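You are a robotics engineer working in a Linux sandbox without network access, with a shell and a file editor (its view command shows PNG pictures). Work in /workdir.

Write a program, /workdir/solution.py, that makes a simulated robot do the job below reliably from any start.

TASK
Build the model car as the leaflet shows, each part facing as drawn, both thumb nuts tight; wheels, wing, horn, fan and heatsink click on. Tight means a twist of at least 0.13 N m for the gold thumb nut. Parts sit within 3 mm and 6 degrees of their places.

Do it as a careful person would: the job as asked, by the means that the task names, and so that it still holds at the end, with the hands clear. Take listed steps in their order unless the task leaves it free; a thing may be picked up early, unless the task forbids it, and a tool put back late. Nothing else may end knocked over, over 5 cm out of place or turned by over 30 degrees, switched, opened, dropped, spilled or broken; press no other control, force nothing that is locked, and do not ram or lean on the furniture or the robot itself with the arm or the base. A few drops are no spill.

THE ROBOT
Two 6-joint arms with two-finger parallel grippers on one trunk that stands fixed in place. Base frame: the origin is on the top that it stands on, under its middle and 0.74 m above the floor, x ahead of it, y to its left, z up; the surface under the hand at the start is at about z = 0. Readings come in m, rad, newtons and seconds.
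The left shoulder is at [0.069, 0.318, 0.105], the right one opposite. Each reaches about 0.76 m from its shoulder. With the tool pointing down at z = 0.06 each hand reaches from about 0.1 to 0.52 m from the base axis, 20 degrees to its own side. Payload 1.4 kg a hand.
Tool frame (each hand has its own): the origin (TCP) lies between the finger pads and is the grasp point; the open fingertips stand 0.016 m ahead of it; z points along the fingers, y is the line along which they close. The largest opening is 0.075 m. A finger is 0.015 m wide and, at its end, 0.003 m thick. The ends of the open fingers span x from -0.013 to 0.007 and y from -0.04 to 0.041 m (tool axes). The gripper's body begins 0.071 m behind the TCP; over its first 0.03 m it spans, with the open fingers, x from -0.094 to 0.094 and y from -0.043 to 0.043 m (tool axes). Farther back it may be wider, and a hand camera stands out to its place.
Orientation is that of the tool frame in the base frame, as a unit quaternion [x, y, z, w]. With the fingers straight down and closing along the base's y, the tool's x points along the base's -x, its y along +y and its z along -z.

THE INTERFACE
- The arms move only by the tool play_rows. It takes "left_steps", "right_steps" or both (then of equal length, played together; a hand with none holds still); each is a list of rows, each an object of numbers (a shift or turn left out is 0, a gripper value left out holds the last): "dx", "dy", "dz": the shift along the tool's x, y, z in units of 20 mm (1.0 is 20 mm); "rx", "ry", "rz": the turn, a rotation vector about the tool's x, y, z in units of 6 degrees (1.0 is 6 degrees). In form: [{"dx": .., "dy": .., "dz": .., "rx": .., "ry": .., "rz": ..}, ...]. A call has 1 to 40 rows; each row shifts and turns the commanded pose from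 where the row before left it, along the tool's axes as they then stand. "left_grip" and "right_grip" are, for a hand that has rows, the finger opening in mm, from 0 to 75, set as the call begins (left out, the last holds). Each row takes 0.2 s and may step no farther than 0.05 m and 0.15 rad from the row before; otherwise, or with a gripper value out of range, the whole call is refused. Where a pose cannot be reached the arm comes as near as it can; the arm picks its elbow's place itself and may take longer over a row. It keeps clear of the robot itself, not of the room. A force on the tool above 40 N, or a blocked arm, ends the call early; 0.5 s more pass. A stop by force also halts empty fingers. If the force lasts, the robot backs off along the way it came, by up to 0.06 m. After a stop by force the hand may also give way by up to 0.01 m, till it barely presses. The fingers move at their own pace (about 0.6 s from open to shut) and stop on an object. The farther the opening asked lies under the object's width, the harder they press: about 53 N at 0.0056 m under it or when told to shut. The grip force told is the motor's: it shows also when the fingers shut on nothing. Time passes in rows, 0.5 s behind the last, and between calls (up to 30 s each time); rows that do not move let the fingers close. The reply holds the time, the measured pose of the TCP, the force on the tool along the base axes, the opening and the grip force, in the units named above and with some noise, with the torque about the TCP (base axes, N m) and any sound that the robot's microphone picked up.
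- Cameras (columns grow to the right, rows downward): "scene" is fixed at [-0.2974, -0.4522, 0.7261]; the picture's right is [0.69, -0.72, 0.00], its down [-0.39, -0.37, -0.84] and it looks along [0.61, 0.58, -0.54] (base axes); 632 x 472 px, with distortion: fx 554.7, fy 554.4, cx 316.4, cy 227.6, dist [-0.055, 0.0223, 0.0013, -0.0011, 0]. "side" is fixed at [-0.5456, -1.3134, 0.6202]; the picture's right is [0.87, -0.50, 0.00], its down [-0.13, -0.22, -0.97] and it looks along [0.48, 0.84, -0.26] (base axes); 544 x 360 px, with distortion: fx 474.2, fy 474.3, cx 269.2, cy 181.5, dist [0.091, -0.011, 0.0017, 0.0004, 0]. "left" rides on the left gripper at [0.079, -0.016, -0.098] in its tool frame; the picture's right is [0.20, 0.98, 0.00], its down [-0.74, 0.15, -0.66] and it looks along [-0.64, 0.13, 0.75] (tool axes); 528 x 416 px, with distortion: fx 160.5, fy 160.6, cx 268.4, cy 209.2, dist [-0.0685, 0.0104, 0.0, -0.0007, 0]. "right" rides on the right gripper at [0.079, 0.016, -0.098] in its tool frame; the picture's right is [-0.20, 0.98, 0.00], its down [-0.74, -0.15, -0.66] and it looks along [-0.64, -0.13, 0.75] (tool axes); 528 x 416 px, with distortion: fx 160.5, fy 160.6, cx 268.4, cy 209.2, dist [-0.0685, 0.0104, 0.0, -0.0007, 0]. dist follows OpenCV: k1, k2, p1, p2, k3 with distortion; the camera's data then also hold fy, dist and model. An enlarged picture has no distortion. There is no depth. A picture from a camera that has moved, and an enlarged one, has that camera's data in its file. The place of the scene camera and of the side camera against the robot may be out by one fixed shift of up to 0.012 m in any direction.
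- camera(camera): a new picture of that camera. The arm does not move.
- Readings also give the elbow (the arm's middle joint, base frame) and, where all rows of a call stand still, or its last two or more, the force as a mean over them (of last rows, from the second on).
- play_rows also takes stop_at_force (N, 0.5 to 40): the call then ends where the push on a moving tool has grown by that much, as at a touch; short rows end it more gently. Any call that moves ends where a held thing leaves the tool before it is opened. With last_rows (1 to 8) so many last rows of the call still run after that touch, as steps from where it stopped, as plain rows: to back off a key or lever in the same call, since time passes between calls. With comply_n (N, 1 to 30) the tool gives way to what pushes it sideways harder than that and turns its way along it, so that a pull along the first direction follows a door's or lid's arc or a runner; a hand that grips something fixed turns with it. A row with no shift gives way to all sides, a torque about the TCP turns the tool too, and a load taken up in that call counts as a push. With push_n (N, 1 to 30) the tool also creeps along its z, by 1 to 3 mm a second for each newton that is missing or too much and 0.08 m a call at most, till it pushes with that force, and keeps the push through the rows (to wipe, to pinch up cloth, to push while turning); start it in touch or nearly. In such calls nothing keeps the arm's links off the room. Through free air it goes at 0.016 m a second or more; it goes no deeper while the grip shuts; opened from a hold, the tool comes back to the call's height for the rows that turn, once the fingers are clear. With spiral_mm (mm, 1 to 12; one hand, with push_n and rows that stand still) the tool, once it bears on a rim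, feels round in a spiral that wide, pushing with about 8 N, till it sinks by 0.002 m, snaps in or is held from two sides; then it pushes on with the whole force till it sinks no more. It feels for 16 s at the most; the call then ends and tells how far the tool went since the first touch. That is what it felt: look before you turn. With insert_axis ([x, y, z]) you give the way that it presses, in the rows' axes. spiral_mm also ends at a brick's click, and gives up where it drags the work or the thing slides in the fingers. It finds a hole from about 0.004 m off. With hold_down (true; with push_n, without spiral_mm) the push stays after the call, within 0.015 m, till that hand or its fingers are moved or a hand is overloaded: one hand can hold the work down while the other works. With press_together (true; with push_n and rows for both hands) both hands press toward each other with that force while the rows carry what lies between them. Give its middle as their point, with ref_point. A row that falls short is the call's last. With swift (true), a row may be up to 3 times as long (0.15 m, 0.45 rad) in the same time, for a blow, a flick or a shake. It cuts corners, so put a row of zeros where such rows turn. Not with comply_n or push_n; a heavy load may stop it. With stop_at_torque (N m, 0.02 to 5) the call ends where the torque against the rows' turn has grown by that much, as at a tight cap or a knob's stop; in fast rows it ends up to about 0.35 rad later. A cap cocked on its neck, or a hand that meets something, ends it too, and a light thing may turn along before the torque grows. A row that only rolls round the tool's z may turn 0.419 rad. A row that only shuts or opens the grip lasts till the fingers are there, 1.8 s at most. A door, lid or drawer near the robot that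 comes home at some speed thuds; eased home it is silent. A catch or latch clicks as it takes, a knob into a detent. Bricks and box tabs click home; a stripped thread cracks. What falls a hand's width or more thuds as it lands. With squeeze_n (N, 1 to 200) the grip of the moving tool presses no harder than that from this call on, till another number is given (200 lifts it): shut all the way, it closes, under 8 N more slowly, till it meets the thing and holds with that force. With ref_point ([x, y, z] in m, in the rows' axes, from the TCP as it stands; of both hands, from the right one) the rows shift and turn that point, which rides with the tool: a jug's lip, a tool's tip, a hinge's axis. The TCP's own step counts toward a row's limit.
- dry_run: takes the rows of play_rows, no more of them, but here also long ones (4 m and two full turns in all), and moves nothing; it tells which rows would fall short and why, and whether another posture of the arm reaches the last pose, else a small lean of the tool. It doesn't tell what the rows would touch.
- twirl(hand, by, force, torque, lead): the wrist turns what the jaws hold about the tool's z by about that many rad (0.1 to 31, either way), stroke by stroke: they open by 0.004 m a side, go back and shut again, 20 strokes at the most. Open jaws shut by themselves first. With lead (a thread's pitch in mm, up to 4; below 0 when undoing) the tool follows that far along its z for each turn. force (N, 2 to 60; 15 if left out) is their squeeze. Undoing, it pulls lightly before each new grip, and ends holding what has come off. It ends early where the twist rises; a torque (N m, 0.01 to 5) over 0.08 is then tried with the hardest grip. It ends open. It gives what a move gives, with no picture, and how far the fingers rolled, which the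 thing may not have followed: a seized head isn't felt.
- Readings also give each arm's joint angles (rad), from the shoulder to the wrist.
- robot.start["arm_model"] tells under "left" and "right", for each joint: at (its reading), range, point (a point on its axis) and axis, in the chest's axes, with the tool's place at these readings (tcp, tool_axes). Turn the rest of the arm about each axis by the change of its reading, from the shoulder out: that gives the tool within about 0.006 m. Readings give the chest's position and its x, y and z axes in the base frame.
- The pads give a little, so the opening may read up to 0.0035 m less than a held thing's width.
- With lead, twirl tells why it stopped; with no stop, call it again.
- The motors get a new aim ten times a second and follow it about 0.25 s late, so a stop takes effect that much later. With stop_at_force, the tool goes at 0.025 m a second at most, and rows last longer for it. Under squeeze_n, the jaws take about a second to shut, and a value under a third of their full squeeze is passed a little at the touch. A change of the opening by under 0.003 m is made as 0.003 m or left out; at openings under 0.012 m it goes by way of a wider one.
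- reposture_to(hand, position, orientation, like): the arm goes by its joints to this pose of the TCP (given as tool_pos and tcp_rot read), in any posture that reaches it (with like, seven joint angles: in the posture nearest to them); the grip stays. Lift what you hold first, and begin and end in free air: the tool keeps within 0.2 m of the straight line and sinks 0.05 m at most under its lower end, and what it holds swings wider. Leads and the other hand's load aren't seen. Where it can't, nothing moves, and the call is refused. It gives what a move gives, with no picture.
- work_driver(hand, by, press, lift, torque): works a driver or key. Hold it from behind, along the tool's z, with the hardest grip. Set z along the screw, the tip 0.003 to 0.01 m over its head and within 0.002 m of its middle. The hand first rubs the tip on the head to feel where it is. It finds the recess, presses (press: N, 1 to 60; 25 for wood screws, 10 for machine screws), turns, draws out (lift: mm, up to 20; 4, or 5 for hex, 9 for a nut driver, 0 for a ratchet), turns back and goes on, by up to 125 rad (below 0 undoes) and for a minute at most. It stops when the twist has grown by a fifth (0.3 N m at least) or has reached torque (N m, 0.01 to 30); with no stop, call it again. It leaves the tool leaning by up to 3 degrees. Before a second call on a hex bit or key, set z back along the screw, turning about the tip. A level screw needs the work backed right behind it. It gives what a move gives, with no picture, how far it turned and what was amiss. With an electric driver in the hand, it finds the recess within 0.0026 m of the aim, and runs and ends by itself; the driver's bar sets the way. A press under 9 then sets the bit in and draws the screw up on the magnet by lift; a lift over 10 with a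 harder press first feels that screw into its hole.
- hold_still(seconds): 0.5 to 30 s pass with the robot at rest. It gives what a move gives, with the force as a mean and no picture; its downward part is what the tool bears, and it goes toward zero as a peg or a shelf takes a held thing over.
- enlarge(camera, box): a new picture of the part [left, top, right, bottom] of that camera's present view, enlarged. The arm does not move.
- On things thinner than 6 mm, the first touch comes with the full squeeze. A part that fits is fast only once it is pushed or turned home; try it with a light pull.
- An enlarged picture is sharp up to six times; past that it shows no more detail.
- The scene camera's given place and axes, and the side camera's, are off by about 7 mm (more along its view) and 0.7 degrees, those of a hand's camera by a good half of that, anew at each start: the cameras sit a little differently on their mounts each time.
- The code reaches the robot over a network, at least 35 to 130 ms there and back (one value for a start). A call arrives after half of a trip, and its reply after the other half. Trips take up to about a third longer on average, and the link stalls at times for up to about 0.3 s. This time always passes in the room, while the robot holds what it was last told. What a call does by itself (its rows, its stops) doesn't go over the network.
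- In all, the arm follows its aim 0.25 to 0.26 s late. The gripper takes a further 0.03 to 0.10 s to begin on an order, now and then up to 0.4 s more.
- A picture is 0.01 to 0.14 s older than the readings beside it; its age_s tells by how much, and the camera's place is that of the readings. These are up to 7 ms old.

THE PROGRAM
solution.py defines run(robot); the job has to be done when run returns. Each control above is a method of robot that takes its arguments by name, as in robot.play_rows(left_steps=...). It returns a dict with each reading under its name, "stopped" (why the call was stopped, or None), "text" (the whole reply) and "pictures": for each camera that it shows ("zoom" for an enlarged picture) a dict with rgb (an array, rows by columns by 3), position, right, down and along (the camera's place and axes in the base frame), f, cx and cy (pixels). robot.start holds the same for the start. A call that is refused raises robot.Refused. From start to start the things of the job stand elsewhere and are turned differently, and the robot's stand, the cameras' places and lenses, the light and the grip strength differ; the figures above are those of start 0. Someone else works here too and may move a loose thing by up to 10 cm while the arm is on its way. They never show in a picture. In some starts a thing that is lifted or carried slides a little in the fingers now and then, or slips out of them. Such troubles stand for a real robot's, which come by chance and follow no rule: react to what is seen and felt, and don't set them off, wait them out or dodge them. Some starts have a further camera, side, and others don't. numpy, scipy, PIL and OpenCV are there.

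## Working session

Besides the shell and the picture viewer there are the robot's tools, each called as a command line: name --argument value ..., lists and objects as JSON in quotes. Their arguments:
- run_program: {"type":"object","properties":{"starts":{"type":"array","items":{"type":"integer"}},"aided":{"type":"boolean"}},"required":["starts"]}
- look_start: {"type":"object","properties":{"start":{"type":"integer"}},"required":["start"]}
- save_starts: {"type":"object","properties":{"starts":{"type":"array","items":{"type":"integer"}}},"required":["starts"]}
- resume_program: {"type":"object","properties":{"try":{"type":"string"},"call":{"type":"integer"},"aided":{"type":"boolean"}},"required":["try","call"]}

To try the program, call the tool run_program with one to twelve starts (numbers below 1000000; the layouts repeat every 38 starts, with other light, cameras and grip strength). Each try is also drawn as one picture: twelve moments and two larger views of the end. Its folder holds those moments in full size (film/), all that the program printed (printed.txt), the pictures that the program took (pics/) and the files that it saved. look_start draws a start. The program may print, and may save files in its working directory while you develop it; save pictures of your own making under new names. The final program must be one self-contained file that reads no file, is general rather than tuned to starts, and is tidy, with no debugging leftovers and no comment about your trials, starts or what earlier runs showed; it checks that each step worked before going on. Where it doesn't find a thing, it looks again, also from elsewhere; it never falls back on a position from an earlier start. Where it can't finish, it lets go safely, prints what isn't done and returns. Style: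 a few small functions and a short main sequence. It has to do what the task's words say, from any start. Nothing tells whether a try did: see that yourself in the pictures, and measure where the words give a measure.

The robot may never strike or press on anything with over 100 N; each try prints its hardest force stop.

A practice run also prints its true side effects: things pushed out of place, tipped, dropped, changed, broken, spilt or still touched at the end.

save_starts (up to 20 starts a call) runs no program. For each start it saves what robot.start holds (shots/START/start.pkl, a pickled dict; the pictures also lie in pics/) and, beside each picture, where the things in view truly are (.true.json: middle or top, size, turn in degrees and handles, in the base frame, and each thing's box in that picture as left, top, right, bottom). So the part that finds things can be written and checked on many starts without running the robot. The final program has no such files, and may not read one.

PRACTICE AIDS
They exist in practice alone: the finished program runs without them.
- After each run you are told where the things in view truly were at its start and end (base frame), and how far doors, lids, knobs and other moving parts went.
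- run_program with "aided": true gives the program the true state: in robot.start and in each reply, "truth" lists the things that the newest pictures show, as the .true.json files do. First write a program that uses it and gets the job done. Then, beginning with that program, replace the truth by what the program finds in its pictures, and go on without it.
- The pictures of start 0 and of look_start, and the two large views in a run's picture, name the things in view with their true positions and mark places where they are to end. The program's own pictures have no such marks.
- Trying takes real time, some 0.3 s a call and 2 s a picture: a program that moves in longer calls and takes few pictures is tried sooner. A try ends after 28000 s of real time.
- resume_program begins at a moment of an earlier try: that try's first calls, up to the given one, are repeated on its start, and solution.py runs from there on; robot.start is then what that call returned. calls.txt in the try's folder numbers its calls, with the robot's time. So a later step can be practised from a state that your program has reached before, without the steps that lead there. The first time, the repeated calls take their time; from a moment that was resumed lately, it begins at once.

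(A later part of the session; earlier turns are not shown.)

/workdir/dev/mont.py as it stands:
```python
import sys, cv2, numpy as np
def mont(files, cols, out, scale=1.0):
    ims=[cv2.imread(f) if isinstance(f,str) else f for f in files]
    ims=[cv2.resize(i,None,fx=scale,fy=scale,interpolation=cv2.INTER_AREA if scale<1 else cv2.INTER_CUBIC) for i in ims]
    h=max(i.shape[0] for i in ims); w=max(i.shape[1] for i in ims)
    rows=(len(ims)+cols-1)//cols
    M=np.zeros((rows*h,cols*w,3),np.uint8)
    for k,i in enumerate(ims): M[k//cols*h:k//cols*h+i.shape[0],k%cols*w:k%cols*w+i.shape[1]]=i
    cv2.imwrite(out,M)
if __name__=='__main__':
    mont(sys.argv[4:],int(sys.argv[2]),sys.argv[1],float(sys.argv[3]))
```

View /workdir/pics/m.png

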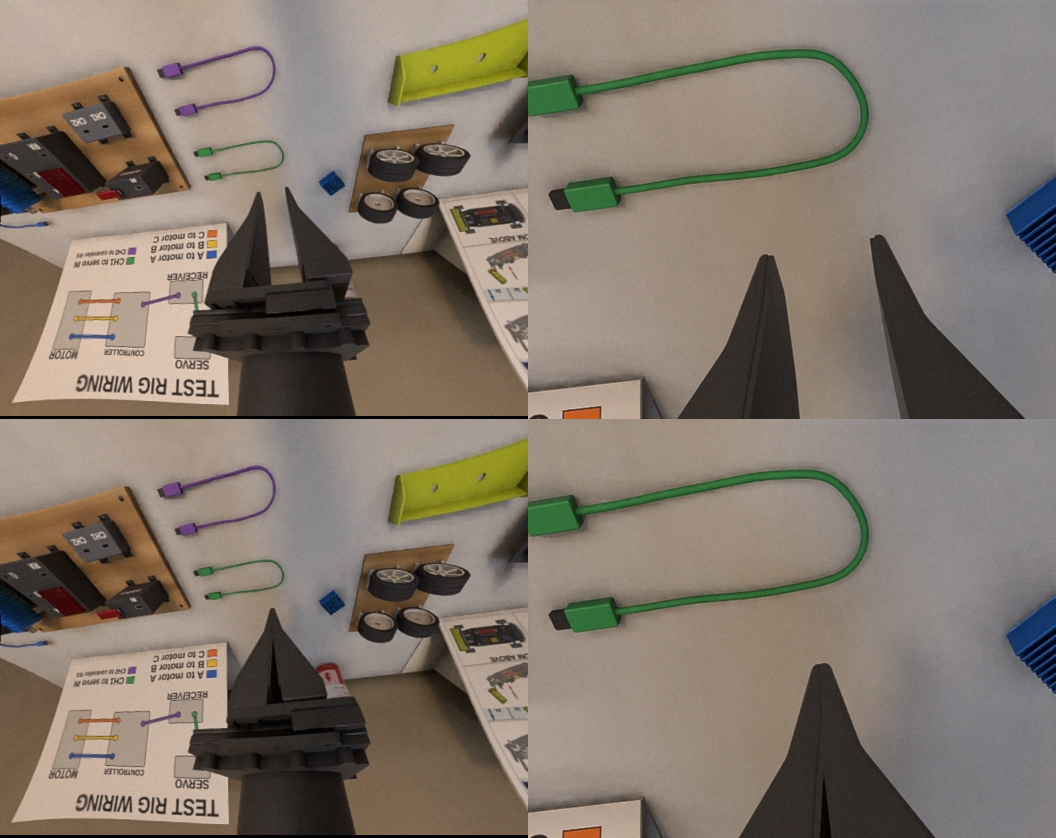

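```bash
cd /workdir; cat > dev/lib0.py <<'E'
import numpy as np, pickle, time, os
from scipy.spatial.transform import Rotation as Rot
def rx(a): c,s=np.cos(a),np.sin(a); return np.array([[1,0,0],[0,c,-s],[0,s,c]])
def ry(a): c,s=np.cos(a),np.sin(a); return np.array([[c,0,s],[0,1,0],[-s,0,c]])
def rz(a): c,s=np.cos(a),np.sin(a); return np.array([[c,-s,0],[s,c,0],[0,0,1]])
def pose(R=np.eye(3),p=(0,0,0)):
    T=np.eye(4); T[:3,:3]=R; T[:3,3]=p; return T
inv=np.linalg.inv
rad=np.radians
BASE={'left':np.array([.06,.3,.1049]),'right':np.array([.06,-.3,.1049])}
SIGN={'left':np.array([-1,1,1,1,-1,-1]),'right':np.ones(6)}
L1,L2,OFF,L3,L4,L5=.264,.25224,.2402,.074,.1663,.044
LO=np.array([-2.58,-1.535,.035,-1.535,.035-np.pi/2,-2.059]); HI=np.array([2.58,2.059,3.054,1.535,3.106-np.pi/2,2.059])
def joints(r,h):
    q=np.array(r[h+'_joint angles'],float)[[0,1,3,4,5,6]]; q[4]-=np.pi/2
    return q*SIGN[h]
def fk(h,q):
    a,b,c=q[1],q[1]+q[2]-OFF,q[1]+q[2]+q[3]
    w=np.array([.02+L1*np.sin(a)+L2*np.sin(b)+L3*np.sin(c),0,L1*np.cos(a)+L2*np.cos(b)+L3*np.cos(c)])
    R=rz(q[0])@ry(c)@rx(q[4])@rz(q[5])
    return pose(R,BASE[h]+rz(q[0])@w+R@[L5,0,L4])
def ik(h,T,margin=0.03):
    R=T[:3,:3]; w=T[:3,3]-R@[L5,0,L4]-BASE[h]
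    q0=np.arctan2(w[1],w[0]); M=rz(-q0)@R
    q4=-np.arcsin(np.clip(M[1,2],-1,1)); c=np.arctan2(M[0,2],M[2,2])%(2*np.pi)
    q5=np.arctan2(M[1,0],M[1,1])
    u=np.hypot(w[0],w[1])-.02-L3*np.sin(c); v=w[2]-L3*np.cos(c)
    k=(u*u+v*v-L1*L1-L2*L2)/(2*L1*L2)
    if abs(k)>1: return None
    e=np.arccos(k); a=np.arctan2(u,v)-np.arctan2(L2*np.sin(e),L1+L2*np.cos(e))
    q=np.array([q0,a,e+OFF,c-a-e-OFF,q4,q5])
    return q if np.all(q>LO+margin)&np.all(q<HI-margin) else None
def down(p,yaw=0,tilt=0,side=0):
    return pose(rz(rad(yaw))@ry(np.pi-rad(tilt))@rx(rad(side)),p)
def read_pose(r,h): return pose(Rot.from_quat(r[h+'_tcp_rot']).as_matrix(),r[h+'_tool_pos'])
def row(A,B):
    D=inv(A)@B; t=D[:3,3]/.02; w=Rot.from_matrix(D[:3,:3]).as_rotvec()/rad(6)
    return dict(zip(('dx','dy','dz','rx','ry','rz'),map(float,[*t,*w])))
class Dev:
    def __init__(s,robot):
        s.robot=robot; s.r=robot.start; s.shots=[]; s.f=open('log.txt','w')
        s.cmd={h:read_pose(s.r,h) for h in BASE}
    def log(s,*a): print(*a,file=s.f,flush=True)
    def T(s,h): return read_pose(s.r,h)
    def play(s,h,poses,**k):
        rows=[]
        for P in poses: rows.append(row(s.cmd[h],P)); s.cmd[h]=P
        for i in range(0,len(rows),40):
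            s.r=s.robot.play_rows(**{h+'_steps':rows[i:i+40]},**k)
            odd=[l for l in s.r['text'].split('\n') if not l.startswith(('left_','right_','time_s','chest','left joints','right joints'))]
            if odd or s.r['stopped']: s.log('NOTE',s.r['stopped'],odd)
        return s.r
    def goj(s,h,T,step=.03,**k):
        a=ik(h,s.cmd[h],-1); b=ik(h,T)
        if b is None: s.log('unreachable',T[:3,3]); return None
        Ps=[fk(h,a+(b-a)*t) for t in np.linspace(0,1,21)]
        d=max(max(np.linalg.norm(P[:3,3]-Q[:3,3])/step,Rot.from_matrix(P[:3,:3].T@Q[:3,:3]).magnitude()/.13) for P,Q in zip(Ps,Ps[1:]))*20
        n=int(d)+1
        return s.play(h,[fk(h,a+(b-a)*(i+1)/n) for i in range(n)],**k)
    def gol(s,h,T,step=.02,**k):
        A=s.cmd[h]; w=Rot.from_matrix(A[:3,:3].T@T[:3,:3]).as_rotvec(); d=T[:3,3]-A[:3,3]
        n=int(max(np.linalg.norm(d)/step,np.linalg.norm(w)/.13))+1
        return s.play(h,[pose(A[:3,:3]@Rot.from_rotvec(w*(i+1)/n).as_matrix(),A[:3,3]+d*(i+1)/n) for i in range(n)],**k)
    def shot(s,cam,box=None,tag=''):
        r=s.robot.enlarge(camera=cam,box=[int(b) for b in box]) if box is not None else s.robot.camera(camera=cam)
        p=dict(list(r['pictures'].values())[0]); p.update(cam=cam,tag=tag,box=box,reading={k:v for k,v in s.r.items() if k!='pictures'},cmd={h:c.copy() for h,c in s.cmd.items()})
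        s.shots.append(p); return p
    def save(s): pickle.dump(dict(shots=s.shots,start=s.robot.start),open('shots.pkl','wb'))
E
python3 - <<'E'
import sys; sys.path.insert(0,'/workdir/dev')
from lib0 import *
for s in (0,1,6):
    st=pickle.load(open(f'/workdir/shots/{s}/start.pkl','rb'))
    for h in BASE:
        q=joints(st,h); T=fk(h,q); M=read_pose(st,h)
        print(np.round((T-M)[:3,3]*1000,2), np.degrees(Rot.from_matrix(T[:3,:3].T@M[:3,:3]).magnitude()).round(2), np.abs(ik(h,T)-q).max())
        p=st['pictures'][h]; C=pose(np.array([p['right'],p['down'],p['along']]).T,p['position'])
        if s==0: print(np.round(inv(T)@C,4))
# max height per radius and tilt
for yaw in (0,90):
  for tilt in (0,10,20,30,45):
    out=[]
    for r in np.arange(.05,.76,.05):
        zs=[z for z in np.arange(0,.6,.005) if ik('left',pose(ry(-rad(tilt))@down([0,0,0],yaw)[:3,:3],[.06+r,.3,z])) is not None]
        out.append(f'{r:.2f}:{max(zs):.2f}' if zs else '')
    print(yaw,tilt,' '.join(out))
E
```

```text
[ 0.01  0.16 -0.31] 0.09 5.551115123125783e-16
[[ 2.008e-01 -7.389e-01 -6.430e-01  7.870e-02]
 [ 9.795e-01  1.519e-01  1.314e-01 -1.560e-02]
 [ 6.000e-04 -6.563e-01  7.544e-01 -9.870e-02]
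 [ 0.000e+00  0.000e+00  0.000e+00  1.000e+00]]
[-0.06  0.29 -0.3 ] 0.09 4.440892098500626e-16
[[-0.2041 -0.7388 -0.6423  0.0791]
 [ 0.9789 -0.1529 -0.1351  0.0154]
 [ 0.0017 -0.6564  0.7544 -0.0997]
 [ 0.      0.      0.      1.    ]]
[ 0.04 -0.27  0.14] 0.2 4.440892098500626e-16
[ 0.21 -0.04 -0.04] 0.05 2.220446049250313e-16
[-0.05 -0.14 -0.17] 0.13 5.551115123125783e-17
[-0.15  0.22 -0.48] 0.14 6.661338147750939e-16
0 0 0.05:0.10 0.10:0.14 0.15:0.16 0.20:0.17 0.25:0.17 0.30:0.16 0.35:0.14 0.40:0.10 0.45:0.04      
0 10 0.05:0.11 0.10:0.16 0.15:0.18 0.20:0.20 0.25:0.21 0.30:0.21 0.35:0.19 0.40:0.17 0.45:0.12 0.50:0.04     
0 20 0.05:0.12 0.10:0.18 0.15:0.22 0.20:0.24 0.25:0.25 0.30:0.25 0.35:0.24 0.40:0.22 0.45:0.19 0.50:0.14 0.55:0.03    
0 30 0.05:0.13 0.10:0.21 0.15:0.26 0.20:0.28 0.25:0.29 0.30:0.30 0.35:0.29 0.40:0.28 0.45:0.25 0.50:0.20 0.55:0.13 0.60:0.01   
0 45  0.10:0.28 0.15:0.33 0.20:0.35 0.25:0.36 0.30:0.37 0.35:0.37 0.40:0.35 0.45:0.33 0.50:0.29 0.55:0.24 0.60:0.17 0.65:0.06  
90 0 0.05:0.07 0.10:0.12 0.15:0.14 0.20:0.16 0.25:0.17 0.30:0.17 0.35:0.15 0.40:0.14 0.45:0.10 0.50:0.03     
90 10 0.05:0.07 0.10:0.13 0.15:0.18 0.20:0.20 0.25:0.21 0.30:0.21 0.35:0.21 0.40:0.20 0.45:0.17 0.50:0.12 0.55:0.03    
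90 20 0.05:0.04 0.10:0.14 0.15:0.21 0.20:0.24 0.25:0.26 0.30:0.27 0.35:0.27 0.40:0.26 0.45:0.23 0.50:0.20 0.55:0.13 0.60:0.01   
90 30 0.05:0.03 0.10:0.12 0.15:0.24 0.20:0.28 0.25:0.30 0.30:0.32 0.35:0.32 0.40:0.31 0.45:0.29 0.50:0.26 0.55:0.21 0.60:0.12   
90 45  0.10:0.05 0.15:0.27 0.20:0.35 0.25:0.39 0.30:0.40 0.35:0.40 0.40:0.40 0.45:0.38 0.50:0.35 0.55:0.30 0.60:0.24 0.65:0.17 0.70:0.00 
```

```bash
cd /workdir; cat > solution.py <<'E'
import sys; sys.path.insert(0,'/workdir/dev')
from lib0 import *
def run(robot):
    d=Dev(robot); h='left'; t0=time.time()
    rng=np.random.default_rng(1)
    p=d.T(h)[:3,3]
    a=np.degrees(np.arctan2(p[1]-.3,p[0]-.06))
    d.goj(h,down([p[0],p[1],.2],a,20))
    n=0
    while n<36:
        x,y,z=rng.uniform(.22,.47),rng.uniform(.0,.5),rng.uniform(.15,.24)
        yaw=rng.uniform(-110,110); tilt=rng.uniform(0,25)
        a=np.arctan2(y-.3,x-.06)
        R=rz(a)@ry(-rad(tilt))@rx(rad(rng.uniform(-12,12)))@down([0,0,0],yaw)[:3,:3]
        T=pose(R,[x,y,z])
        if ik(h,T,.06) is None: continue
        C=T@np.array([[.2,-.739,-.643,.079],[.9795,.152,.131,-.016],[0,-.656,.754,-.098],[0,0,0,1]])
        c=inv(C)@[.39,.23,.04,1]
        if c[2]<0 or abs(c[0]/c[2])>.7 or c[1]/c[2]>.05 or c[1]/c[2]<-.8: continue
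        d.goj(h,T); d.play(h,[T]); n+=1
        d.shot(h); d.shot(h,[132,30,396,238])
        d.log(n,time.time()-t0)
    d.shot('scene'); d.save()
E
```

```text
(no output)
```

run_program --starts '[0,4,11,25]'

```text
start 0: the program ran to its end; ended at 147 s after 146 calls; force stops 0; side effects: none; picture: runs/005_start0/film.png
truly, at the start (base frame, m): car motor middle [0.17, 0.039, 0.022], turned -103.0 degrees; steering servo middle [0.493, 0.254, 0.017], turned -130.0 degrees; yellow receiver middle [0.176, 0.287, 0.009], turned 139.0 degrees; green speed controller middle [0.3, 0.454, 0.012], turned -92.0 degrees; hardcase battery middle [0.259, 0.048, 0.012], turned -89.0 degrees; battery strap middle [0.245, 0.23, 0.012], turned -90.0 degrees; front bumper middle [0.075, 0.486, 0.008], turned 56.0 degrees; body post middle [0.475, 0.59, 0.04], turned -90.0 degrees; body post middle [0.475, 0.54, 0.04], turned -90.0 degrees; aerial tube middle [0.474, 0.487, 0.061], turned -90.0 degrees; motor heatsink middle [0.477, -0.203, 0.009], turned -142.0 degrees; steering horn middle [0.474, 0.4, 0.006], turned 89.0 degrees; cooling fan middle [0.543, 0.563, 0.006], turned 17.0 degrees; gold thumb nut middle [0.123, 0.357, 0.007], turned -25.0 degrees; gold thumb nut middle [0.409, 0.444, 0.007], turned -63.0 degrees; rear wing middle [0.339, -0.066, 0.011], turned 3.0 degrees
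truly, at the end (base frame, m): car motor middle [0.17, 0.039, 0.022], turned -103.0 degrees; steering servo middle [0.493, 0.254, 0.017], turned -130.0 degrees; yellow receiver middle [0.176, 0.287, 0.009], turned 139.0 degrees; green speed controller middle [0.3, 0.454, 0.012], turned -92.0 degrees; hardcase battery middle [0.259, 0.048, 0.012], turned -89.0 degrees; battery strap middle [0.245, 0.23, 0.012], turned -90.0 degrees; front bumper middle [0.075, 0.486, 0.008], turned 56.0 degrees; body post middle [0.475, 0.59, 0.04], turned -90.0 degrees; body post middle [0.475, 0.54, 0.04], turned -90.0 degrees; aerial tube middle [0.474, 0.487, 0.061], turned -90.0 degrees; motor heatsink middle [0.477, -0.203, 0.009], turned -142.0 degrees; steering horn middle [0.474, 0.4, 0.006], turned 89.0 degrees; cooling fan middle [0.543, 0.563, 0.006], turned 17.0 degrees; gold thumb nut middle [0.123, 0.357, 0.007], turned -25.0 degrees; gold thumb nut middle [0.409, 0.444, 0.007], turned -63.0 degrees; rear wing middle [0.339, -0.066, 0.011], turned 3.0 degrees

start 4: the program ran to its end; ended at 148 s after 146 calls; force stops 0; side effects: none; picture: runs/005_start4/film.png
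truly, at the start (base frame, m): car motor middle [0.117, -0.075, 0.022], turned 170.0 degrees; steering servo middle [0.383, 0.616, 0.017], turned -28.0 degrees; green speed controller middle [0.637, 0.48, 0.012], turned 90.0 degrees; hardcase battery middle [0.103, 0.076, 0.012], turned -163.0 degrees; battery strap middle [0.245, 0.23, 0.012], turned -90.0 degrees; front bumper middle [0.191, 0.655, 0.008], turned -138.0 degrees; body post middle [0.475, 0.59, 0.04], turned -90.0 degrees; body post middle [0.475, 0.54, 0.04], turned -90.0 degrees; aerial tube middle [0.474, 0.487, 0.061], turned -90.0 degrees; motor heatsink middle [0.345, 0.11, 0.009], turned -72.0 degrees; steering horn middle [0.34, 0.548, 0.006], turned -39.0 degrees; cooling fan middle [0.426, 0.7, 0.006], turned 119.0 degrees; gold thumb nut middle [0.498, 0.432, 0.007], turned 159.0 degrees; rear wing middle [0.321, -0.192, 0.011], turned -117.0 degrees; car wheel middle [0.44, -0.061, 0.034], turned -90.0 degrees; car wheel middle [0.52, -0.061, 0.034], turned -90.0 degrees
truly, at the end (base frame, m): car motor middle [0.117, -0.075, 0.022], turned 170.0 degrees; steering servo middle [0.383, 0.616, 0.017], turned -28.0 degrees; green speed controller middle [0.637, 0.48, 0.012], turned 90.0 degrees; hardcase battery middle [0.103, 0.076, 0.012], turned -163.0 degrees; battery strap middle [0.245, 0.23, 0.012], turned -90.0 degrees; front bumper middle [0.191, 0.655, 0.008], turned -138.0 degrees; body post middle [0.475, 0.59, 0.04], turned -90.0 degrees; body post middle [0.475, 0.54, 0.04], turned -90.0 degrees; aerial tube middle [0.474, 0.487, 0.061], turned -90.0 degrees; motor heatsink middle [0.345, 0.11, 0.009], turned -72.0 degrees; steering horn middle [0.34, 0.548, 0.006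], turned -39.0 degrees; cooling fan middle [0.426, 0.7, 0.006], turned 119.0 degrees; gold thumb nut middle [0.498, 0.432, 0.007], turned 159.0 degrees; rear wing middle [0.321, -0.192, 0.011], turned -117.0 degrees; car wheel middle [0.44, -0.061, 0.034], turned -90.0 degrees; car wheel middle [0.52, -0.061, 0.034], turned -90.0 degrees

start 11: the program ran to its end; ended at 152 s after 146 calls; force stops 0; side effects: none; picture: runs/005_start11/film.png
truly, at the start (base frame, m): car motor middle [0.308, -0.015, 0.022], turned -70.0 degrees; steering servo middle [0.181, 0.365, 0.017], turned 88.0 degrees; yellow receiver middle [0.105, 0.472, 0.009], turned 164.0 degrees; green speed controller middle [0.328, 0.5, 0.012], turned 98.0 degrees; hardcase battery middle [0.142, 0.13, 0.012], turned 77.0 degrees; battery strap middle [0.245, 0.23, 0.012], turned -90.0 degrees; front bumper middle [0.398, 0.483, 0.008], turned 10.0 degrees; body post middle [0.475, 0.59, 0.04], turned -90.0 degrees; body post middle [0.475, 0.54, 0.04], turned -90.0 degrees; aerial tube middle [0.474, 0.487, 0.061], turned -90.0 degrees; motor heatsink middle [0.153, -0.036, 0.009], turned 82.0 degrees; steering horn middle [0.204, 0.599, 0.006], turned -154.0 degrees; cooling fan middle [0.557, 0.568, 0.006], turned -76.0 degrees; gold thumb nut middle [0.281, 0.564, 0.007], turned -101.0 degrees; gold thumb nut middle [0.306, 0.291, 0.007], turned -117.0 degrees; rear wing middle [0.204, -0.168, 0.011], turned 138.0 degrees
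truly, at the end (base frame, m): car motor middle [0.308, -0.015, 0.022], turned -70.0 degrees; steering servo middle [0.181, 0.365, 0.017], turned 88.0 degrees; yellow receiver middle [0.105, 0.472, 0.009], turned 164.0 degrees; green speed controller middle [0.328, 0.5, 0.012], turned 98.0 degrees; hardcase battery middle [0.142, 0.13, 0.012], turned 77.0 degrees; battery strap middle [0.245, 0.23, 0.012], turned -90.0 degrees; front bumper middle [0.398, 0.483, 0.008], turned 10.0 degrees; body post middle [0.475, 0.59, 0.04], turned -90.0 degrees; body post middle [0.475, 0.54, 0.04], turned -90.0 degrees; aerial tube middle [0.474, 0.487, 0.061], turned -90.0 degrees; motor heatsink middle [0.153, -0.036, 0.009], turned 82.0 degrees; steering horn middle [0.204, 0.599, 0.006], turned -154.0 degrees; cooling fan middle [0.557, 0.568, 0.006], turned -76.0 degrees; gold thumb nut middle [0.281, 0.564, 0.007], turned -101.0 degrees; gold thumb nut middle [0.306, 0.291, 0.007], turned -117.0 degrees; rear wing middle [0.204, -0.168, 0.011], turned 138.0 degrees

start 25: the program ran to its end; ended at 160 s after 146 calls; force stops 0; side effects: none; picture: runs/005_start25/film.png
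truly, at the start (base frame, m): car motor middle [0.103, 0.002, 0.022], turned -119.0 degrees; steering servo middle [0.492, 0.252, 0.017], turned -49.0 degrees; yellow receiver middle [0.254, 0.459, 0.009], turned -118.0 degrees; green speed controller middle [0.13, 0.66, 0.012], turned -46.0 degrees; hardcase battery middle [0.171, 0.127, 0.012], turned 20.0 degrees; battery strap middle [0.245, 0.23, 0.012], turned -90.0 degrees; front bumper middle [0.332, 0.381, 0.008], turned 163.0 degrees; body post middle [0.475, 0.59, 0.04], turned -90.0 degrees; body post middle [0.475, 0.54, 0.04], turned -90.0 degrees; aerial tube middle [0.474, 0.487, 0.061], turned -90.0 degrees; motor heatsink middle [0.27, 0.096, 0.009], turned 72.0 degrees; steering horn middle [0.159, 0.46, 0.006], turned -152.0 degrees; cooling fan middle [0.555, 0.695, 0.006], turned 98.0 degrees; gold thumb nut middle [0.253, 0.556, 0.007], turned 3.0 degrees; gold thumb nut middle [0.579, 0.481, 0.007], turned 38.0 degrees; rear wing middle [0.125, -0.119, 0.011], turned -102.0 degrees
truly, at the end (base frame, m): car motor middle [0.103, 0.002, 0.022], turned -119.0 degrees; steering servo middle [0.492, 0.252, 0.017], turned -49.0 degrees; yellow receiver middle [0.254, 0.459, 0.009], turned -118.0 degrees; green speed controller middle [0.13, 0.66, 0.012], turned -46.0 degrees; hardcase battery middle [0.171, 0.127, 0.012], turned 20.0 degrees; battery strap middle [0.245, 0.23, 0.012], turned -90.0 degrees; front bumper middle [0.332, 0.381, 0.008], turned 163.0 degrees; body post middle [0.475, 0.59, 0.04], turned -90.0 degrees; body post middle [0.475, 0.54, 0.04], turned -90.0 degrees; aerial tube middle [0.474, 0.487, 0.061], turned -90.0 degrees; motor heatsink middle [0.27, 0.096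, 0.009], turned 72.0 degrees; cooling fan middle [0.555, 0.695, 0.006], turned 98.0 degrees; gold thumb nut middle [0.253, 0.556, 0.007], turned 3.0 degrees; gold thumb nut middle [0.579, 0.481, 0.007], turned 38.0 degrees; rear wing middle [0.125, -0.119, 0.011], turned -102.0 degrees; car wheel middle [0.44, -0.061, 0.034], turned -90.0 degrees
```

```bash
cd /workdir; ls runs; for r in runs/00[5-8]*; do tail -n 1 $r/log.txt; grep -c NOTE $r/log.txt; stat -c %y $r/shots.pkl; done
```

```text
003_start0
004_start0
005_start0
005_start11
005_start25
005_start4
36 119.81604671478271
0
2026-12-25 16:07:56.315256795 +0000
36 123.8954529762268
0
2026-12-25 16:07:54.427256879 +0000
36 127.48828077316284
0
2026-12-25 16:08:02.107256535 +0000
36 121.86988925933838
0
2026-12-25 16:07:55.151256847 +0000
```

```bash
cd /workdir; python3 - <<'E'
import sys; sys.path.insert(0,'dev')
from lib0 import *
from mont import mont
import cv2
S=pickle.load(open('runs/005_start0/shots.pkl','rb'))['shots']
ims=[]
for i in (1,3,5,7,9,11):
    im=S[i]['rgb'][...,::-1].copy(); cv2.putText(im,str(i),(10,40),0,1,(255,255,255),2); ims.append(im)
mont(ims,3,'pics/m.png')
E
```

```text
(no output)
```

View /workdir/pics/m.png

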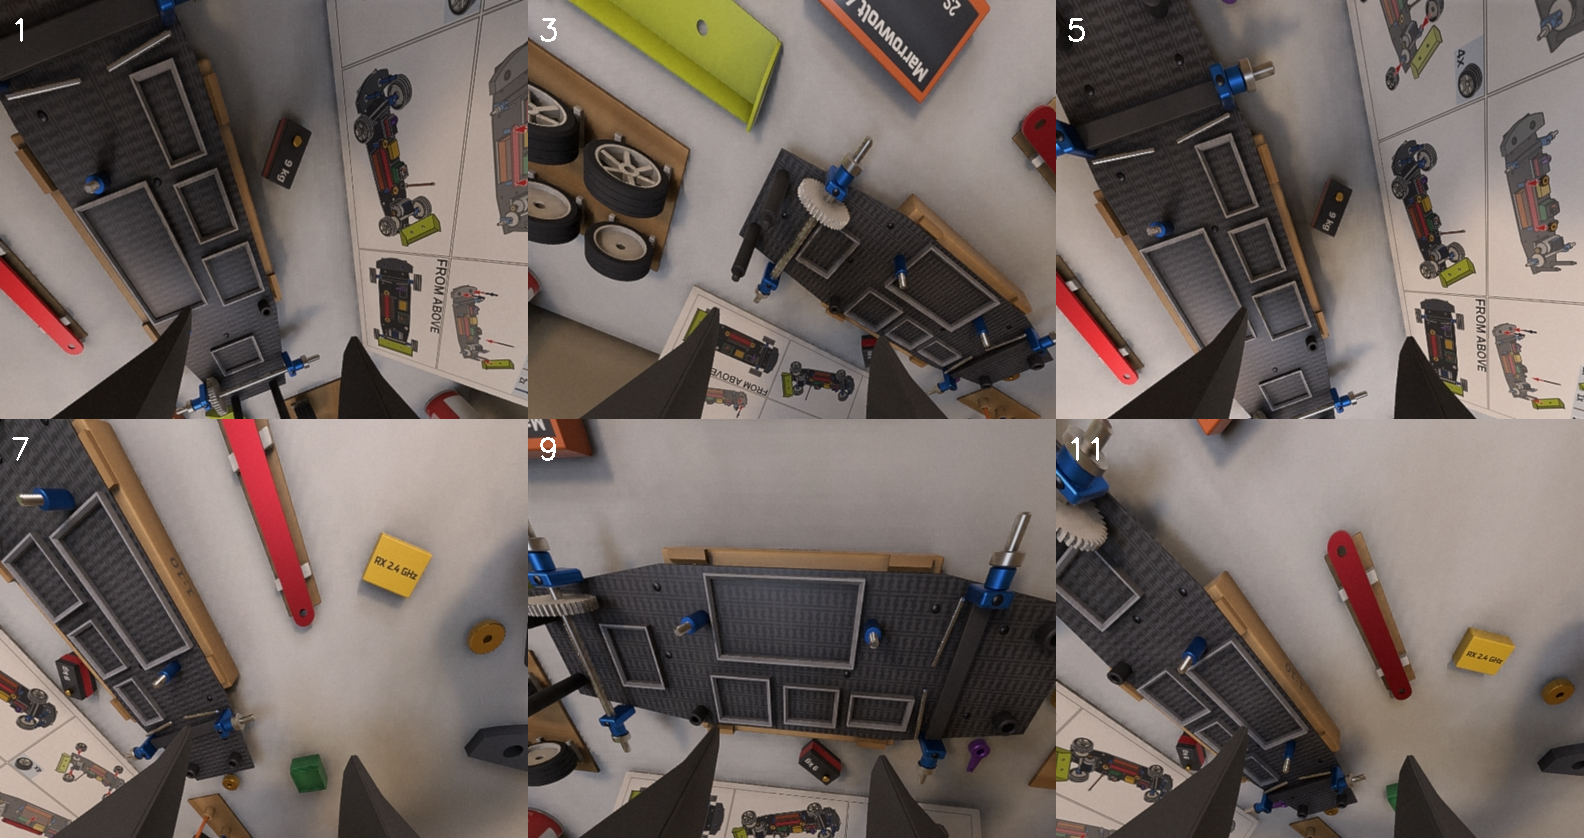

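```bash
cd /workdir; cat > dev/sfm.py <<'E'
import sys; sys.path.insert(0,'/workdir/dev')
from lib0 import *
import cv2, scipy.sparse as sp, scipy.sparse.linalg as spl
def Kof(p): return np.array([[p['f'],0,p['cx']],[0,p.get('fy',p['f']),p['cy']],[0,0,1.]])
def camT(p):
    R=np.array([p['right'],p['down'],p['along']]).T; u,_,v=np.linalg.svd(R); return pose(u@v,p['position'])
def norm(p,uv):
    if 'dist' in p:
        return cv2.undistortPointsIter(uv.reshape(-1,1,2).astype(float),Kof(p),np.array(p['dist'],float),None,None,(3,50,1e-9)).reshape(-1,2)
    return (uv-[p['cx'],p['cy']])/p['f']
sift=cv2.SIFT_create(2500,contrastThreshold=.012,enable_precise_upscale=True)
def feats(p,off):
    g=cv2.cvtColor(p['rgb'],cv2.COLOR_RGB2GRAY)
    k,d=sift.detectAndCompute(g,None)
    uv=np.array([x.pt for x in k])+off; x=norm(p,uv)
    ok=np.ones(len(x),bool)
    if p['cam'] in BASE: ok=~((x[:,1]>-.2)&(np.abs(x[:,0])<.55+.6*np.clip(x[:,1]+.2,0,.6)))
    d=np.sqrt(d/(d.sum(1,keepdims=True)+1e-9))
    return x[ok],d[ok].astype(np.float32),np.full(ok.sum(),p['f'])
def tri(Ts,xs):
    A=np.zeros((3,3)); b=np.zeros(3)
    for T,x in zip(Ts,xs):
        d=T[:3,:3]@np.r_[x,1]; d/=np.linalg.norm(d); P=np.eye(3)-np.outer(d,d); A+=P; b+=P@T[:3,3]
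    return np.linalg.solve(A+1e-9*np.eye(3),b)
def skew(v):
    S=np.zeros(v.shape[:-1]+(3,3)); S[...,0,1]=-v[...,2]; S[...,0,2]=v[...,1]; S[...,1,0]=v[...,2]; S[...,1,2]=-v[...,0]; S[...,2,0]=-v[...,1]; S[...,2,1]=v[...,0]; return S
def ba(Ts,T0,X,ci,pi,xy,w,iters,c=1.,prior=(1/.01,1/.05)):
    Ts=Ts.copy(); X=X.copy(); n=len(Ts); m=len(X); N=len(ci)
    for it in range(iters):
        R=Ts[ci,:3,:3]; P=np.einsum('nji,nj->ni',R,X[pi]-Ts[ci,:3,3]); z=np.maximum(P[:,2:],.02)
        e=(P[:,:2]/z-xy)*w[:,None]; ww=1/np.sqrt(1+(e**2).sum(1)/c**2)
        D=np.zeros((N,2,3)); D[:,0,0]=D[:,1,1]=1/z[:,0]; D[:,:,2]=-P[:,:2]/z**2; D*=(w*ww)[:,None,None]
        JX=D@R.transpose(0,2,1); JC=np.concatenate([-JX,D@skew(P)],2)
        rows=np.arange(2*N).reshape(N,2,1)
        J=sp.coo_matrix((np.r_[JC.ravel(),JX.ravel()],(np.r_[np.broadcast_to(rows,(N,2,6)).ravel(),np.broadcast_to(rows,(N,2,3)).ravel()],np.r_[np.broadcast_to(ci[:,None,None]*6+np.arange(6),(N,2,6)).ravel(),np.broadcast_to(6*n+pi[:,None,None]*3+np.arange(3),(N,2,3)).ravel()])),shape=(2*N,6*n+3*m)).tocsr()
        H=(J.T@J).tocsr(); g=J.T@(e*ww[:,None]).ravel()
        pw=np.tile(np.repeat(prior,3),n)**2
        pe=np.concatenate([np.r_[T[:3,3]-U[:3,3],Rot.from_matrix(U[:3,:3].T@T[:3,:3]).as_rotvec()] for T,U in zip(Ts,T0)])
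        g[:6*n]+=pw*pe
        A=H[:6*n,:6*n].toarray()+np.diag(pw); B=H[:6*n,6*n:]
        Cb=np.zeros((m,3,3)); np.add.at(Cb,pi,JX.transpose(0,2,1)@JX); Ci=sp.block_diag(list(np.linalg.inv(Cb+np.eye(3)*100))).tocsr()
        dc=np.linalg.solve(A-(B@Ci@B.T).toarray(),-(g[:6*n]-B@(Ci@g[6*n:]))); dx=Ci@(-g[6*n:]-B.T@dc)
        X+=dx.reshape(-1,3); dc=dc.reshape(-1,6); Ts[:,:3,3]+=dc[:,:3]; Ts[:,:3,:3]=Ts[:,:3,:3]@Rot.from_rotvec(dc[:,3:]).as_matrix()
    return Ts,X,np.linalg.norm(e,axis=1)
def sfm(groups,off=0.):
    F=[]
    for g in groups:
        f=[feats(p,off) for p in g]; F.append([np.concatenate(a) for a in zip(*f)])
    T0=np.array([camT(g[0]) for g in groups]); n=len(F); M={}
    for i in range(n):
        for j in range(i):
            s=F[i][1]@F[j][1].T; a=s.argmax(1); b=s.argmax(0); best=s[np.arange(len(a)),a]
            far=np.linalg.norm(F[j][0][a][:,None]-F[j][0][None],axis=2)>.01 if False else None
            idx=np.where((b[a]==np.arange(len(a)))&(best>.85))[0]
            ss=s[idx].copy(); ss[np.linalg.norm(F[j][0][a[idx]][:,None]-F[j][0][None],axis=2)<.012]=0
            idx=idx[(1-best[idx])<.6*(1-ss.max(1))]
            if len(idx)<25: continue
            x1,x2=F[i][0][idx],F[j][0][a[idx]]
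            D=inv(T0[j])@T0[i]; d1=np.c_[x1,np.ones(len(x1))]@D[:3,:3].T; d1/=np.linalg.norm(d1,axis=1)[:,None]; d2=np.c_[x2,np.ones(len(x1))]; d2/=np.linalg.norm(d2,axis=1)[:,None]
            nn=np.cross(d1,D[:3,3]); nn/=np.linalg.norm(nn,axis=1)[:,None]; ok=np.abs((nn*d2).sum(1))<.12
            if ok.sum()<25: continue
            idx=idx[ok]; x1=x1[ok]; x2=x2[ok]
            E,mk=cv2.findEssentialMat(x1,x2,np.eye(3),cv2.USAC_MAGSAC,.999,.004)
            if mk is None or mk.sum()<20: continue
            idx=idx[mk.ravel()>0]; M[i,j]=(idx,a[idx])
    st=np.r_[0,np.cumsum([len(f[0]) for f in F])]
    a=np.concatenate([st[i]+m[0] for (i,j),m in M.items()]); b=np.concatenate([st[j]+m[1] for (i,j),m in M.items()])
    _,lab=sp.csgraph.connected_components(sp.coo_matrix((np.ones(len(a)),(a,b)),shape=(st[-1],)*2),directed=False)
    cam=np.repeat(np.arange(n),np.diff(st)); xy=np.concatenate([f[0] for f in F]); w=np.concatenate([f[2] for f in F])
    ok=np.bincount(lab)[lab]>=3; _,pi=np.unique(lab[ok],return_inverse=True); ci,xy,w=cam[ok],xy[ok],w[ok]
    Ts=T0.copy()
    for c,thr in ((15,40),(5,10),(1.5,3),(.6,1.5),(.5,1.2)):
        X=np.array([tri(Ts[ci[pi==k]],xy[pi==k]) for k in range(pi.max()+1)])
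        P=np.einsum('nji,nj->ni',Ts[ci,:3,:3],X[pi]-Ts[ci,:3,3]); ok=P[:,2]>.05
        ok&=np.bincount(pi,ok)[pi]>=3; u,pi=np.unique(pi[ok],return_inverse=True); X=X[u]; ci,xy,w=ci[ok],xy[ok],w[ok]
        Ts,X,e=ba(Ts,T0,X,ci,pi,xy,w,7,c)
        ok=e<thr; ok&=np.bincount(pi,ok)[pi]>=3; u,pi=np.unique(pi[ok],return_inverse=True); X=X[u]; ci,xy,w=ci[ok],xy[ok],w[ok]
    print('pairs',len(M),'pts',len(X),'obs',len(ci),'med err',np.median(e).round(3),'min obs',np.bincount(ci,minlength=n).min())
    return Ts,T0,X,np.bincount(ci,minlength=n)
if __name__=='__main__':
    for r in sys.argv[1:]:
        S=pickle.load(open(r+'/shots.pkl','rb'))['shots']; S=[s for s in S if s['cam'] in BASE]
        G=[S[i:i+2] for i in range(0,len(S),2)]
        pickle.dump(sfm(G,float(os.environ.get('OFF',0))),open(r+'/sfm.pkl','wb'))
E
time (OFF=0.5 python3 dev/sfm.py runs/005_start0; OFF=0 python3 dev/sfm.py runs/005_start0)
```

```text
pairs 333 pts 3058 obs 15493 med err 0.24 min obs 103
pairs 331 pts 3038 obs 15360 med err 0.262 min obs 104
real	2m33.904s
user	4m1.106s
sys	0m14.351s
```

```bash
cd /workdir; export OMP_NUM_THREADS=1 OPENBLAS_NUM_THREADS=1; (OFF=0.5 python3 dev/sfm.py runs/005_start0 runs/005_start4 & OFF=0.5 python3 dev/sfm.py runs/005_start11 runs/005_start25; wait)
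cat > dev/sag.py <<'E'
import sys; sys.path.insert(0,'/workdir/dev')
from lib0 import *
from sfm import camT
from scipy.optimize import least_squares
np.set_printoptions(precision=2,suppress=True,linewidth=160)
def vec(v): return pose(Rot.from_rotvec(v[3:]).as_matrix(),v[:3])
def unvec(T): return np.r_[T[:3,3],Rot.from_matrix(T[:3,:3]).as_rotvec()]
U=np.r_[[1000]*3,[57.3]*3]
def grav(q):
    a,b,c=q[1],q[1]+q[2]-OFF,q[1]+q[2]+q[3]
    return np.sin(a),np.sin(b),np.sin(c)
if __name__=='__main__':
  for r in sys.argv[1:]:
    S=pickle.load(open(r+'/shots.pkl','rb'))['shots']; S=[s for s in S if s['cam'] in BASE][::2]; h=S[0]['cam']
    Ts,T0,X,cnt=pickle.load(open(r+'/sfm.pkl','rb'))
    Q=np.array([joints(s['reading'],h) for s in S]); QC=np.array([ik(h,s['cmd'][h],-1) for s in S])
    CAM=vec(np.mean([unvec(inv(fk(h,q))@T) for q,T in zip(Q,T0)],0))
    print(r,'cam',unvec(CAM)*U, 'sd', np.std([unvec(inv(fk(h,q)@CAM)@T) for q,T in zip(Q,T0)],0)*U)
    print(' read-cmd mean',np.degrees(Q-QC).mean(0),'sd',np.degrees(Q-QC).std(0))
    dirn=np.sign(np.diff(QC,axis=0,prepend=QC[:1]))
    def model(x,mode):
        out=[]
        for q,dr in zip(Q,dirn):
            d=np.r_[0,x[13:18]].copy(); sa,sb,sc=grav(q)
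            if mode>0:
                R=fk(h,q)[:3,:3]; g=R[2]
                d[1]+=x[18]*sa+x[19]*sb+x[20]*sc; d[2]+=x[21]*sb+x[22]*sc; d[3]+=x[23]*sc; d[4]+=x[24]*np.sin(q[4]); d[5]+=x[25]*g[1]
            if mode>1: d+=x[26:32]*dr
            out.append(fk(h,q+d)@CAM@vec(x[7:13]))
        return out
    def res(x,mode):
        G=vec(x[:6]); e=[]
        for T,M in zip(Ts,model(x,mode)):
            T=T.copy(); T[:3,3]=(T[:3,3]-[.35,.25,0])*(1+x[6])+[.35,.25,0]; e.append(unvec(inv(M)@G@T)*U*[1,1,1,4,4,4])
        return np.r_[np.ravel(e),x*3]
    for mode in (0,1,2):
        o=least_squares(res,np.zeros(32),args=(mode,),loss='soft_l1',f_scale=.5); x=o.x; e=o.fun[:-32].reshape(-1,6)/[1,1,1,4,4,4]
        print(mode,'rms',e.std(0),'world',x[:6]*U,'scale',round(x[6],4),'\n   cam',x[7:13]*U,'off',np.degrees(x[13:18]),'\n   grav',np.degrees(x[18:26]),'back',np.degrees(x[26:]))
E
python3 dev/sag.py runs/005_start{0,4,11,25}
```

```text
pairs 333 pts 3058 obs 15493 med err 0.24 min obs 103
pairs 261 pts 1868 obs 9127 med err 0.23 min obs 32
pairs 296 pts 2544 obs 12698 med err 0.245 min obs 32
pairs 355 pts 3424 obs 17931 med err 0.255 min obs 21
runs/005_start0 cam [ 78.88 -16.05 -98.71 -34.32 -28.01  74.74] sd [0.35 0.37 0.35 0.08 0.06 0.04]
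 read-cmd mean [-0.08 -0.02  0.22 -0.03 -0.08  0.03] sd [0.22 0.3  0.28 0.36 0.24 0.34]
0 rms [0.33 0.45 0.47 0.11 0.15 0.12] world [-33.11   7.57  17.58   1.24   4.82  -0.04] scale -0.0103 
   cam [-0.58 -0.02  3.06 -0.02  0.07  0.09] off [0.14 1.01 4.43 0.21 0.02] 
   grav [0. 0. 0. 0. 0. 0. 0. 0.] back [0. 0. 0. 0. 0. 0.]
1 rms [0.31 0.44 0.35 0.08 0.1  0.09] world [-34.32   7.85  17.71   1.31   5.07  -0.04] scale -0.0095 
   cam [-0.65 -0.9   3.98  0.04  0.12  0.13] off [ 2.68 -0.66  4.52  0.19  0.02] 
   grav [ 0.38 -2.55  0.21  1.5  -0.13  1.07 -0.74 -0.19] back [0. 0. 0. 0. 0. 0.]
2 rms [0.25 0.32 0.27 0.07 0.06 0.05] world [-33.76   7.55  17.09   1.31   5.13   0.01] scale -0.0095 
   cam [-0.65 -0.68  3.65  0.05  0.12  0.11] off [1.74 0.66 4.26 0.19 0.  ] 
   grav [ 0.31 -1.5   0.34  0.39 -0.28  1.07 -0.78 -0.06] back [-0.12  0.01  0.    0.   -0.02 -0.01]
runs/005_start4 cam [ 78.57 -16.04 -98.43 -34.33 -27.93  74.72] sd [0.35 0.36 0.28 0.06 0.07 0.05]
 read-cmd mean [ 0.11  0.08 -0.19  0.12  0.01  0.11] sd [0.23 0.23 0.29 0.32 0.32 0.32]
0 rms [0.41 0.64 0.45 0.12 0.15 0.13] world [ 30.68 -20.54  -7.56  -1.84  -2.89   1.28] scale -0.018 
   cam [-3.61 -0.25  6.78 -0.06  0.38 -0.84] off [ 0.08  0.29 -3.93  0.43 -0.9 ] 
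   grav [0. 0. 0. 0. 0. 0. 0. 0.] back [0. 0. 0. 0. 0. 0.]
1 rms [0.38 0.59 0.39 0.1  0.12 0.11] world [ 29.5  -20.34  -8.73  -1.77  -2.56   1.28] scale -0.0168 
   cam [-3.65 -1.81  8.43  0.01  0.41 -0.8 ] off [ 1.76 -2.17 -3.63  0.42 -0.9 ] 
   grav [ 0.3  -1.45 -0.5   2.1   0.91  0.23 -0.95 -0.33] back [0. 0. 0. 0. 0. 0.]
2 rms [0.33 0.53 0.33 0.1  0.08 0.08] world [ 29.84 -20.52  -8.16  -1.76  -2.51   1.33] scale -0.0178 
   cam [-3.67 -1.32  7.97  0.02  0.41 -0.82] off [ 1.58 -1.49 -3.71  0.4  -0.91] 
   grav [ 0.18 -1.17 -0.39  1.45  0.72  0.2  -0.95 -0.2 ] back [-0.12  0.   -0.02 -0.01 -0.03 -0.  ]
runs/005_start11 cam [ 78.43 -16.44 -98.36 -34.36 -27.94  74.72] sd [0.4  0.34 0.34 0.06 0.05 0.04]
 read-cmd mean [-0.13 -0.01  0.02  0.07 -0.15 -0.05] sd [0.24 0.29 0.32 0.27 0.21 0.3 ]
0 rms [0.34 0.42 0.43 0.11 0.11 0.13] world [-20.15  -2.31  15.36   0.01   3.45   0.6 ] scale -0.0142 
   cam [-0.88 -0.53  4.41 -0.35 -0.2  -0.77] off [ 0.31  0.65  3.03  0.49 -0.46] 
   grav [0. 0. 0. 0. 0. 0. 0. 0.] back [0. 0. 0. 0. 0. 0.]
1 rms [0.33 0.38 0.35 0.07 0.08 0.09] world [-21.35  -2.17  13.16   0.07   3.76   0.59] scale -0.0128 
   cam [-0.93 -1.65  5.43 -0.29 -0.15 -0.73] off [ 0.85  1.29  2.74  0.5  -0.46] 
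   grav [ 0.38 -0.45  0.01 -0.33 -0.18  0.83 -0.88 -0.25] back [0. 0. 0. 0. 0. 0.]
2 rms [0.25 0.26 0.28 0.06 0.06 0.06] world [-20.59  -2.45  12.84   0.08   3.79   0.66] scale -0.0128 
   cam [-0.94 -1.51  5.23 -0.29 -0.15 -0.76] off [ 0.36  1.71  2.6   0.48 -0.48] 
   grav [ 0.37  0.15  0.09 -0.7  -0.23  0.84 -0.83 -0.16] back [-0.11 -0.02 -0.    0.01 -0.04  0.01]
runs/005_start25 cam [ 78.95 -16.28 -98.78 -34.36 -28.    74.75] sd [0.4  0.29 0.28 0.05 0.06 0.06]
 read-cmd mean [-0.05 -0.   -0.04  0.07  0.03  0.08] sd [0.2  0.25 0.29 0.25 0.3  0.25]
0 rms [0.34 0.53 0.46 0.13 0.14 0.12] world [ 19.71 -19.69  -1.45  -1.65  -1.9    1.2 ] scale -0.0115 
   cam [-6.6  -0.91  4.23  0.14  0.79 -0.15] off [-0.46  0.11 -2.32  0.89 -0.67] 
   grav [0. 0. 0. 0. 0. 0. 0. 0.] back [0. 0. 0. 0. 0. 0.]
1 rms [0.33 0.53 0.36 0.09 0.1  0.11] world [ 18.73 -19.55  -4.22  -1.59  -1.62   1.2 ] scale -0.0093 
   cam [-6.63 -2.06  5.23  0.21  0.84 -0.1 ] off [-0.58 -0.21 -2.66  0.91 -0.67] 
   grav [ 0.44  0.15  0.19  0.69  0.01  0.81 -0.79 -0.15] back [0. 0. 0. 0. 0. 0.]
2 rms [0.19 0.45 0.2  0.08 0.06 0.06] world [ 19.42 -19.8   -4.38  -1.57  -1.54   1.26] scale -0.0096 
   cam [-6.6  -1.78  4.82  0.22  0.84 -0.13] off [-1.26  0.82 -2.8   0.89 -0.7 ] 
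   grav [ 0.34  1.03  0.22 -0.31  0.01  0.64 -0.8  -0.01] back [-0.14  0.   -0.01 -0.01 -0.05 -0.01]
```

```bash
cd /workdir; export OMP_NUM_THREADS=1 OPENBLAS_NUM_THREADS=1
cat > dev/metric.py <<'E'
import sys; sys.path.insert(0,'/workdir/dev')
from lib0 import *
from sfm import *
from sag import vec,unvec,U,grav
from scipy.optimize import least_squares
def metric(r,per=2):
    A=[s for s in pickle.load(open(r+'/shots.pkl','rb'))['shots'] if s['cam'] in BASE]; S=A[::per]; h=S[0]['cam']
    Ts,T0,X,cnt=pickle.load(open(r+'/sfm.pkl','rb'))
    Q=np.array([joints(s['reading'],h) for s in S]); QC=np.array([ik(h,s['cmd'][h],-1) for s in S])
    CAM=vec(np.mean([unvec(inv(fk(h,q))@T) for q,T in zip(Q,T0)],0)); dirn=np.sign(np.diff(QC,axis=0,prepend=QC[:1]))
    def model(x):
        out=[]
        for q,dr in zip(Q,dirn):
            d=np.r_[0,x[13:18]].copy(); sa,sb,sc=grav(q); g=fk(h,q)[2,:3]
            d[1]+=x[18]*sa+x[19]*sb; d[2]+=x[20]*sb; d[3]+=x[21]*sc; d[4]+=x[22]*np.sin(q[4]); d[0]+=x[23]*dr[0]
            out.append(fk(h,q+d)@CAM@vec(x[7:13]))
        return out
    def tr(x):
        T=Ts.copy(); T[:,:3,3]*=1+x[6]; return vec(x[:6])@T
    def res(x): return np.r_[np.ravel([unvec(inv(M)@T)*U*[1,1,1,4,4,4] for T,M in zip(tr(x),model(x))]),x[7:]*20]
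    x=least_squares(res,np.zeros(24),loss='soft_l1',f_scale=.5).x
    G=vec(x[:6]); X=X*(1+x[6])@G[:3,:3].T+G[:3,3]
    return A,tr(x),X
def project(p,T,P):
    c=(P-T[:3,3])@T[:3,:3]; x=c[...,:2]/np.maximum(c[...,2:],1e-3)
    if 'dist' in p:
        k1,k2,p1,p2,_=p['dist']; r2=(x**2).sum(-1); a,b=x[...,0],x[...,1]
        x=np.stack([a*(1+k1*r2+k2*r2**2)+2*p1*a*b+p2*(r2+2*a*a),b*(1+k1*r2+k2*r2**2)+p1*(r2+2*b*b)+2*p2*a*b],-1)
    return x*[p['f'],p.get('fy',p['f'])]+[p['cx']-.5,p['cy']-.5]
if __name__=='__main__':
  for r in sys.argv[1:]:
    A,T,X=metric(r)
    m=(np.abs(X[:,0]-.39)<.05)&(np.abs(X[:,1]-.23)<.16); P=X[m]
    for thr in (.02,.006,.002,.001,.0006):
        c=np.linalg.lstsq(np.c_[P[:,:2]-[.39,.23],np.ones(len(P))],P[:,2],rcond=None)[0]
        e=np.c_[X[m][:,:2]-[.39,.23],np.ones(m.sum())]@c-X[m][:,2]; P=X[m][np.abs(e-(np.median(e) if thr>.001 else 0))<thr]
    print(r,'deck',np.degrees(c[:2]),c[2]*1000,len(P),m.sum())
    hist=np.histogram(X[:,2]*1000,np.arange(-6,50,2))[0]; print(hist)
    pickle.dump((A,T,X),open(r+'/metric.pkl','wb'))
E
python3 dev/metric.py runs/005_start{0,4,11,25}
```

```text
runs/005_start0 deck [-0.92 -0.24] 29.17297541597887 250 553
[  6  14  27  34  41  21  47  45  24  28  48  61  37  61 194  37  84 430 342  87  87  67  60  44  33  48  40]
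runs/005_start4 deck [-0.64  0.08] 26.214438713887557 189 519
[ 20  21  29  19  21  13  16  15  16  15  22  12  28  24  30 210 237  69  43  48  40  24  27  28  27  21  24]
runs/005_start11 deck [-1.02  0.31] 27.22328272445181 179 498
[ 10  21  27  35  41  39  39  44  33  23  29  25  28  56  93 108 324 213  77  83  61  55  45  40  38  35  35]
runs/005_start25 deck [ 0.13 -0.09] 29.99253552793241 332 861
[ 15  45  43  36  31  44  42  29  48  44  29  29  57 139  56  54  57 347 325 113 100 109  87  58  77  53  45]
```

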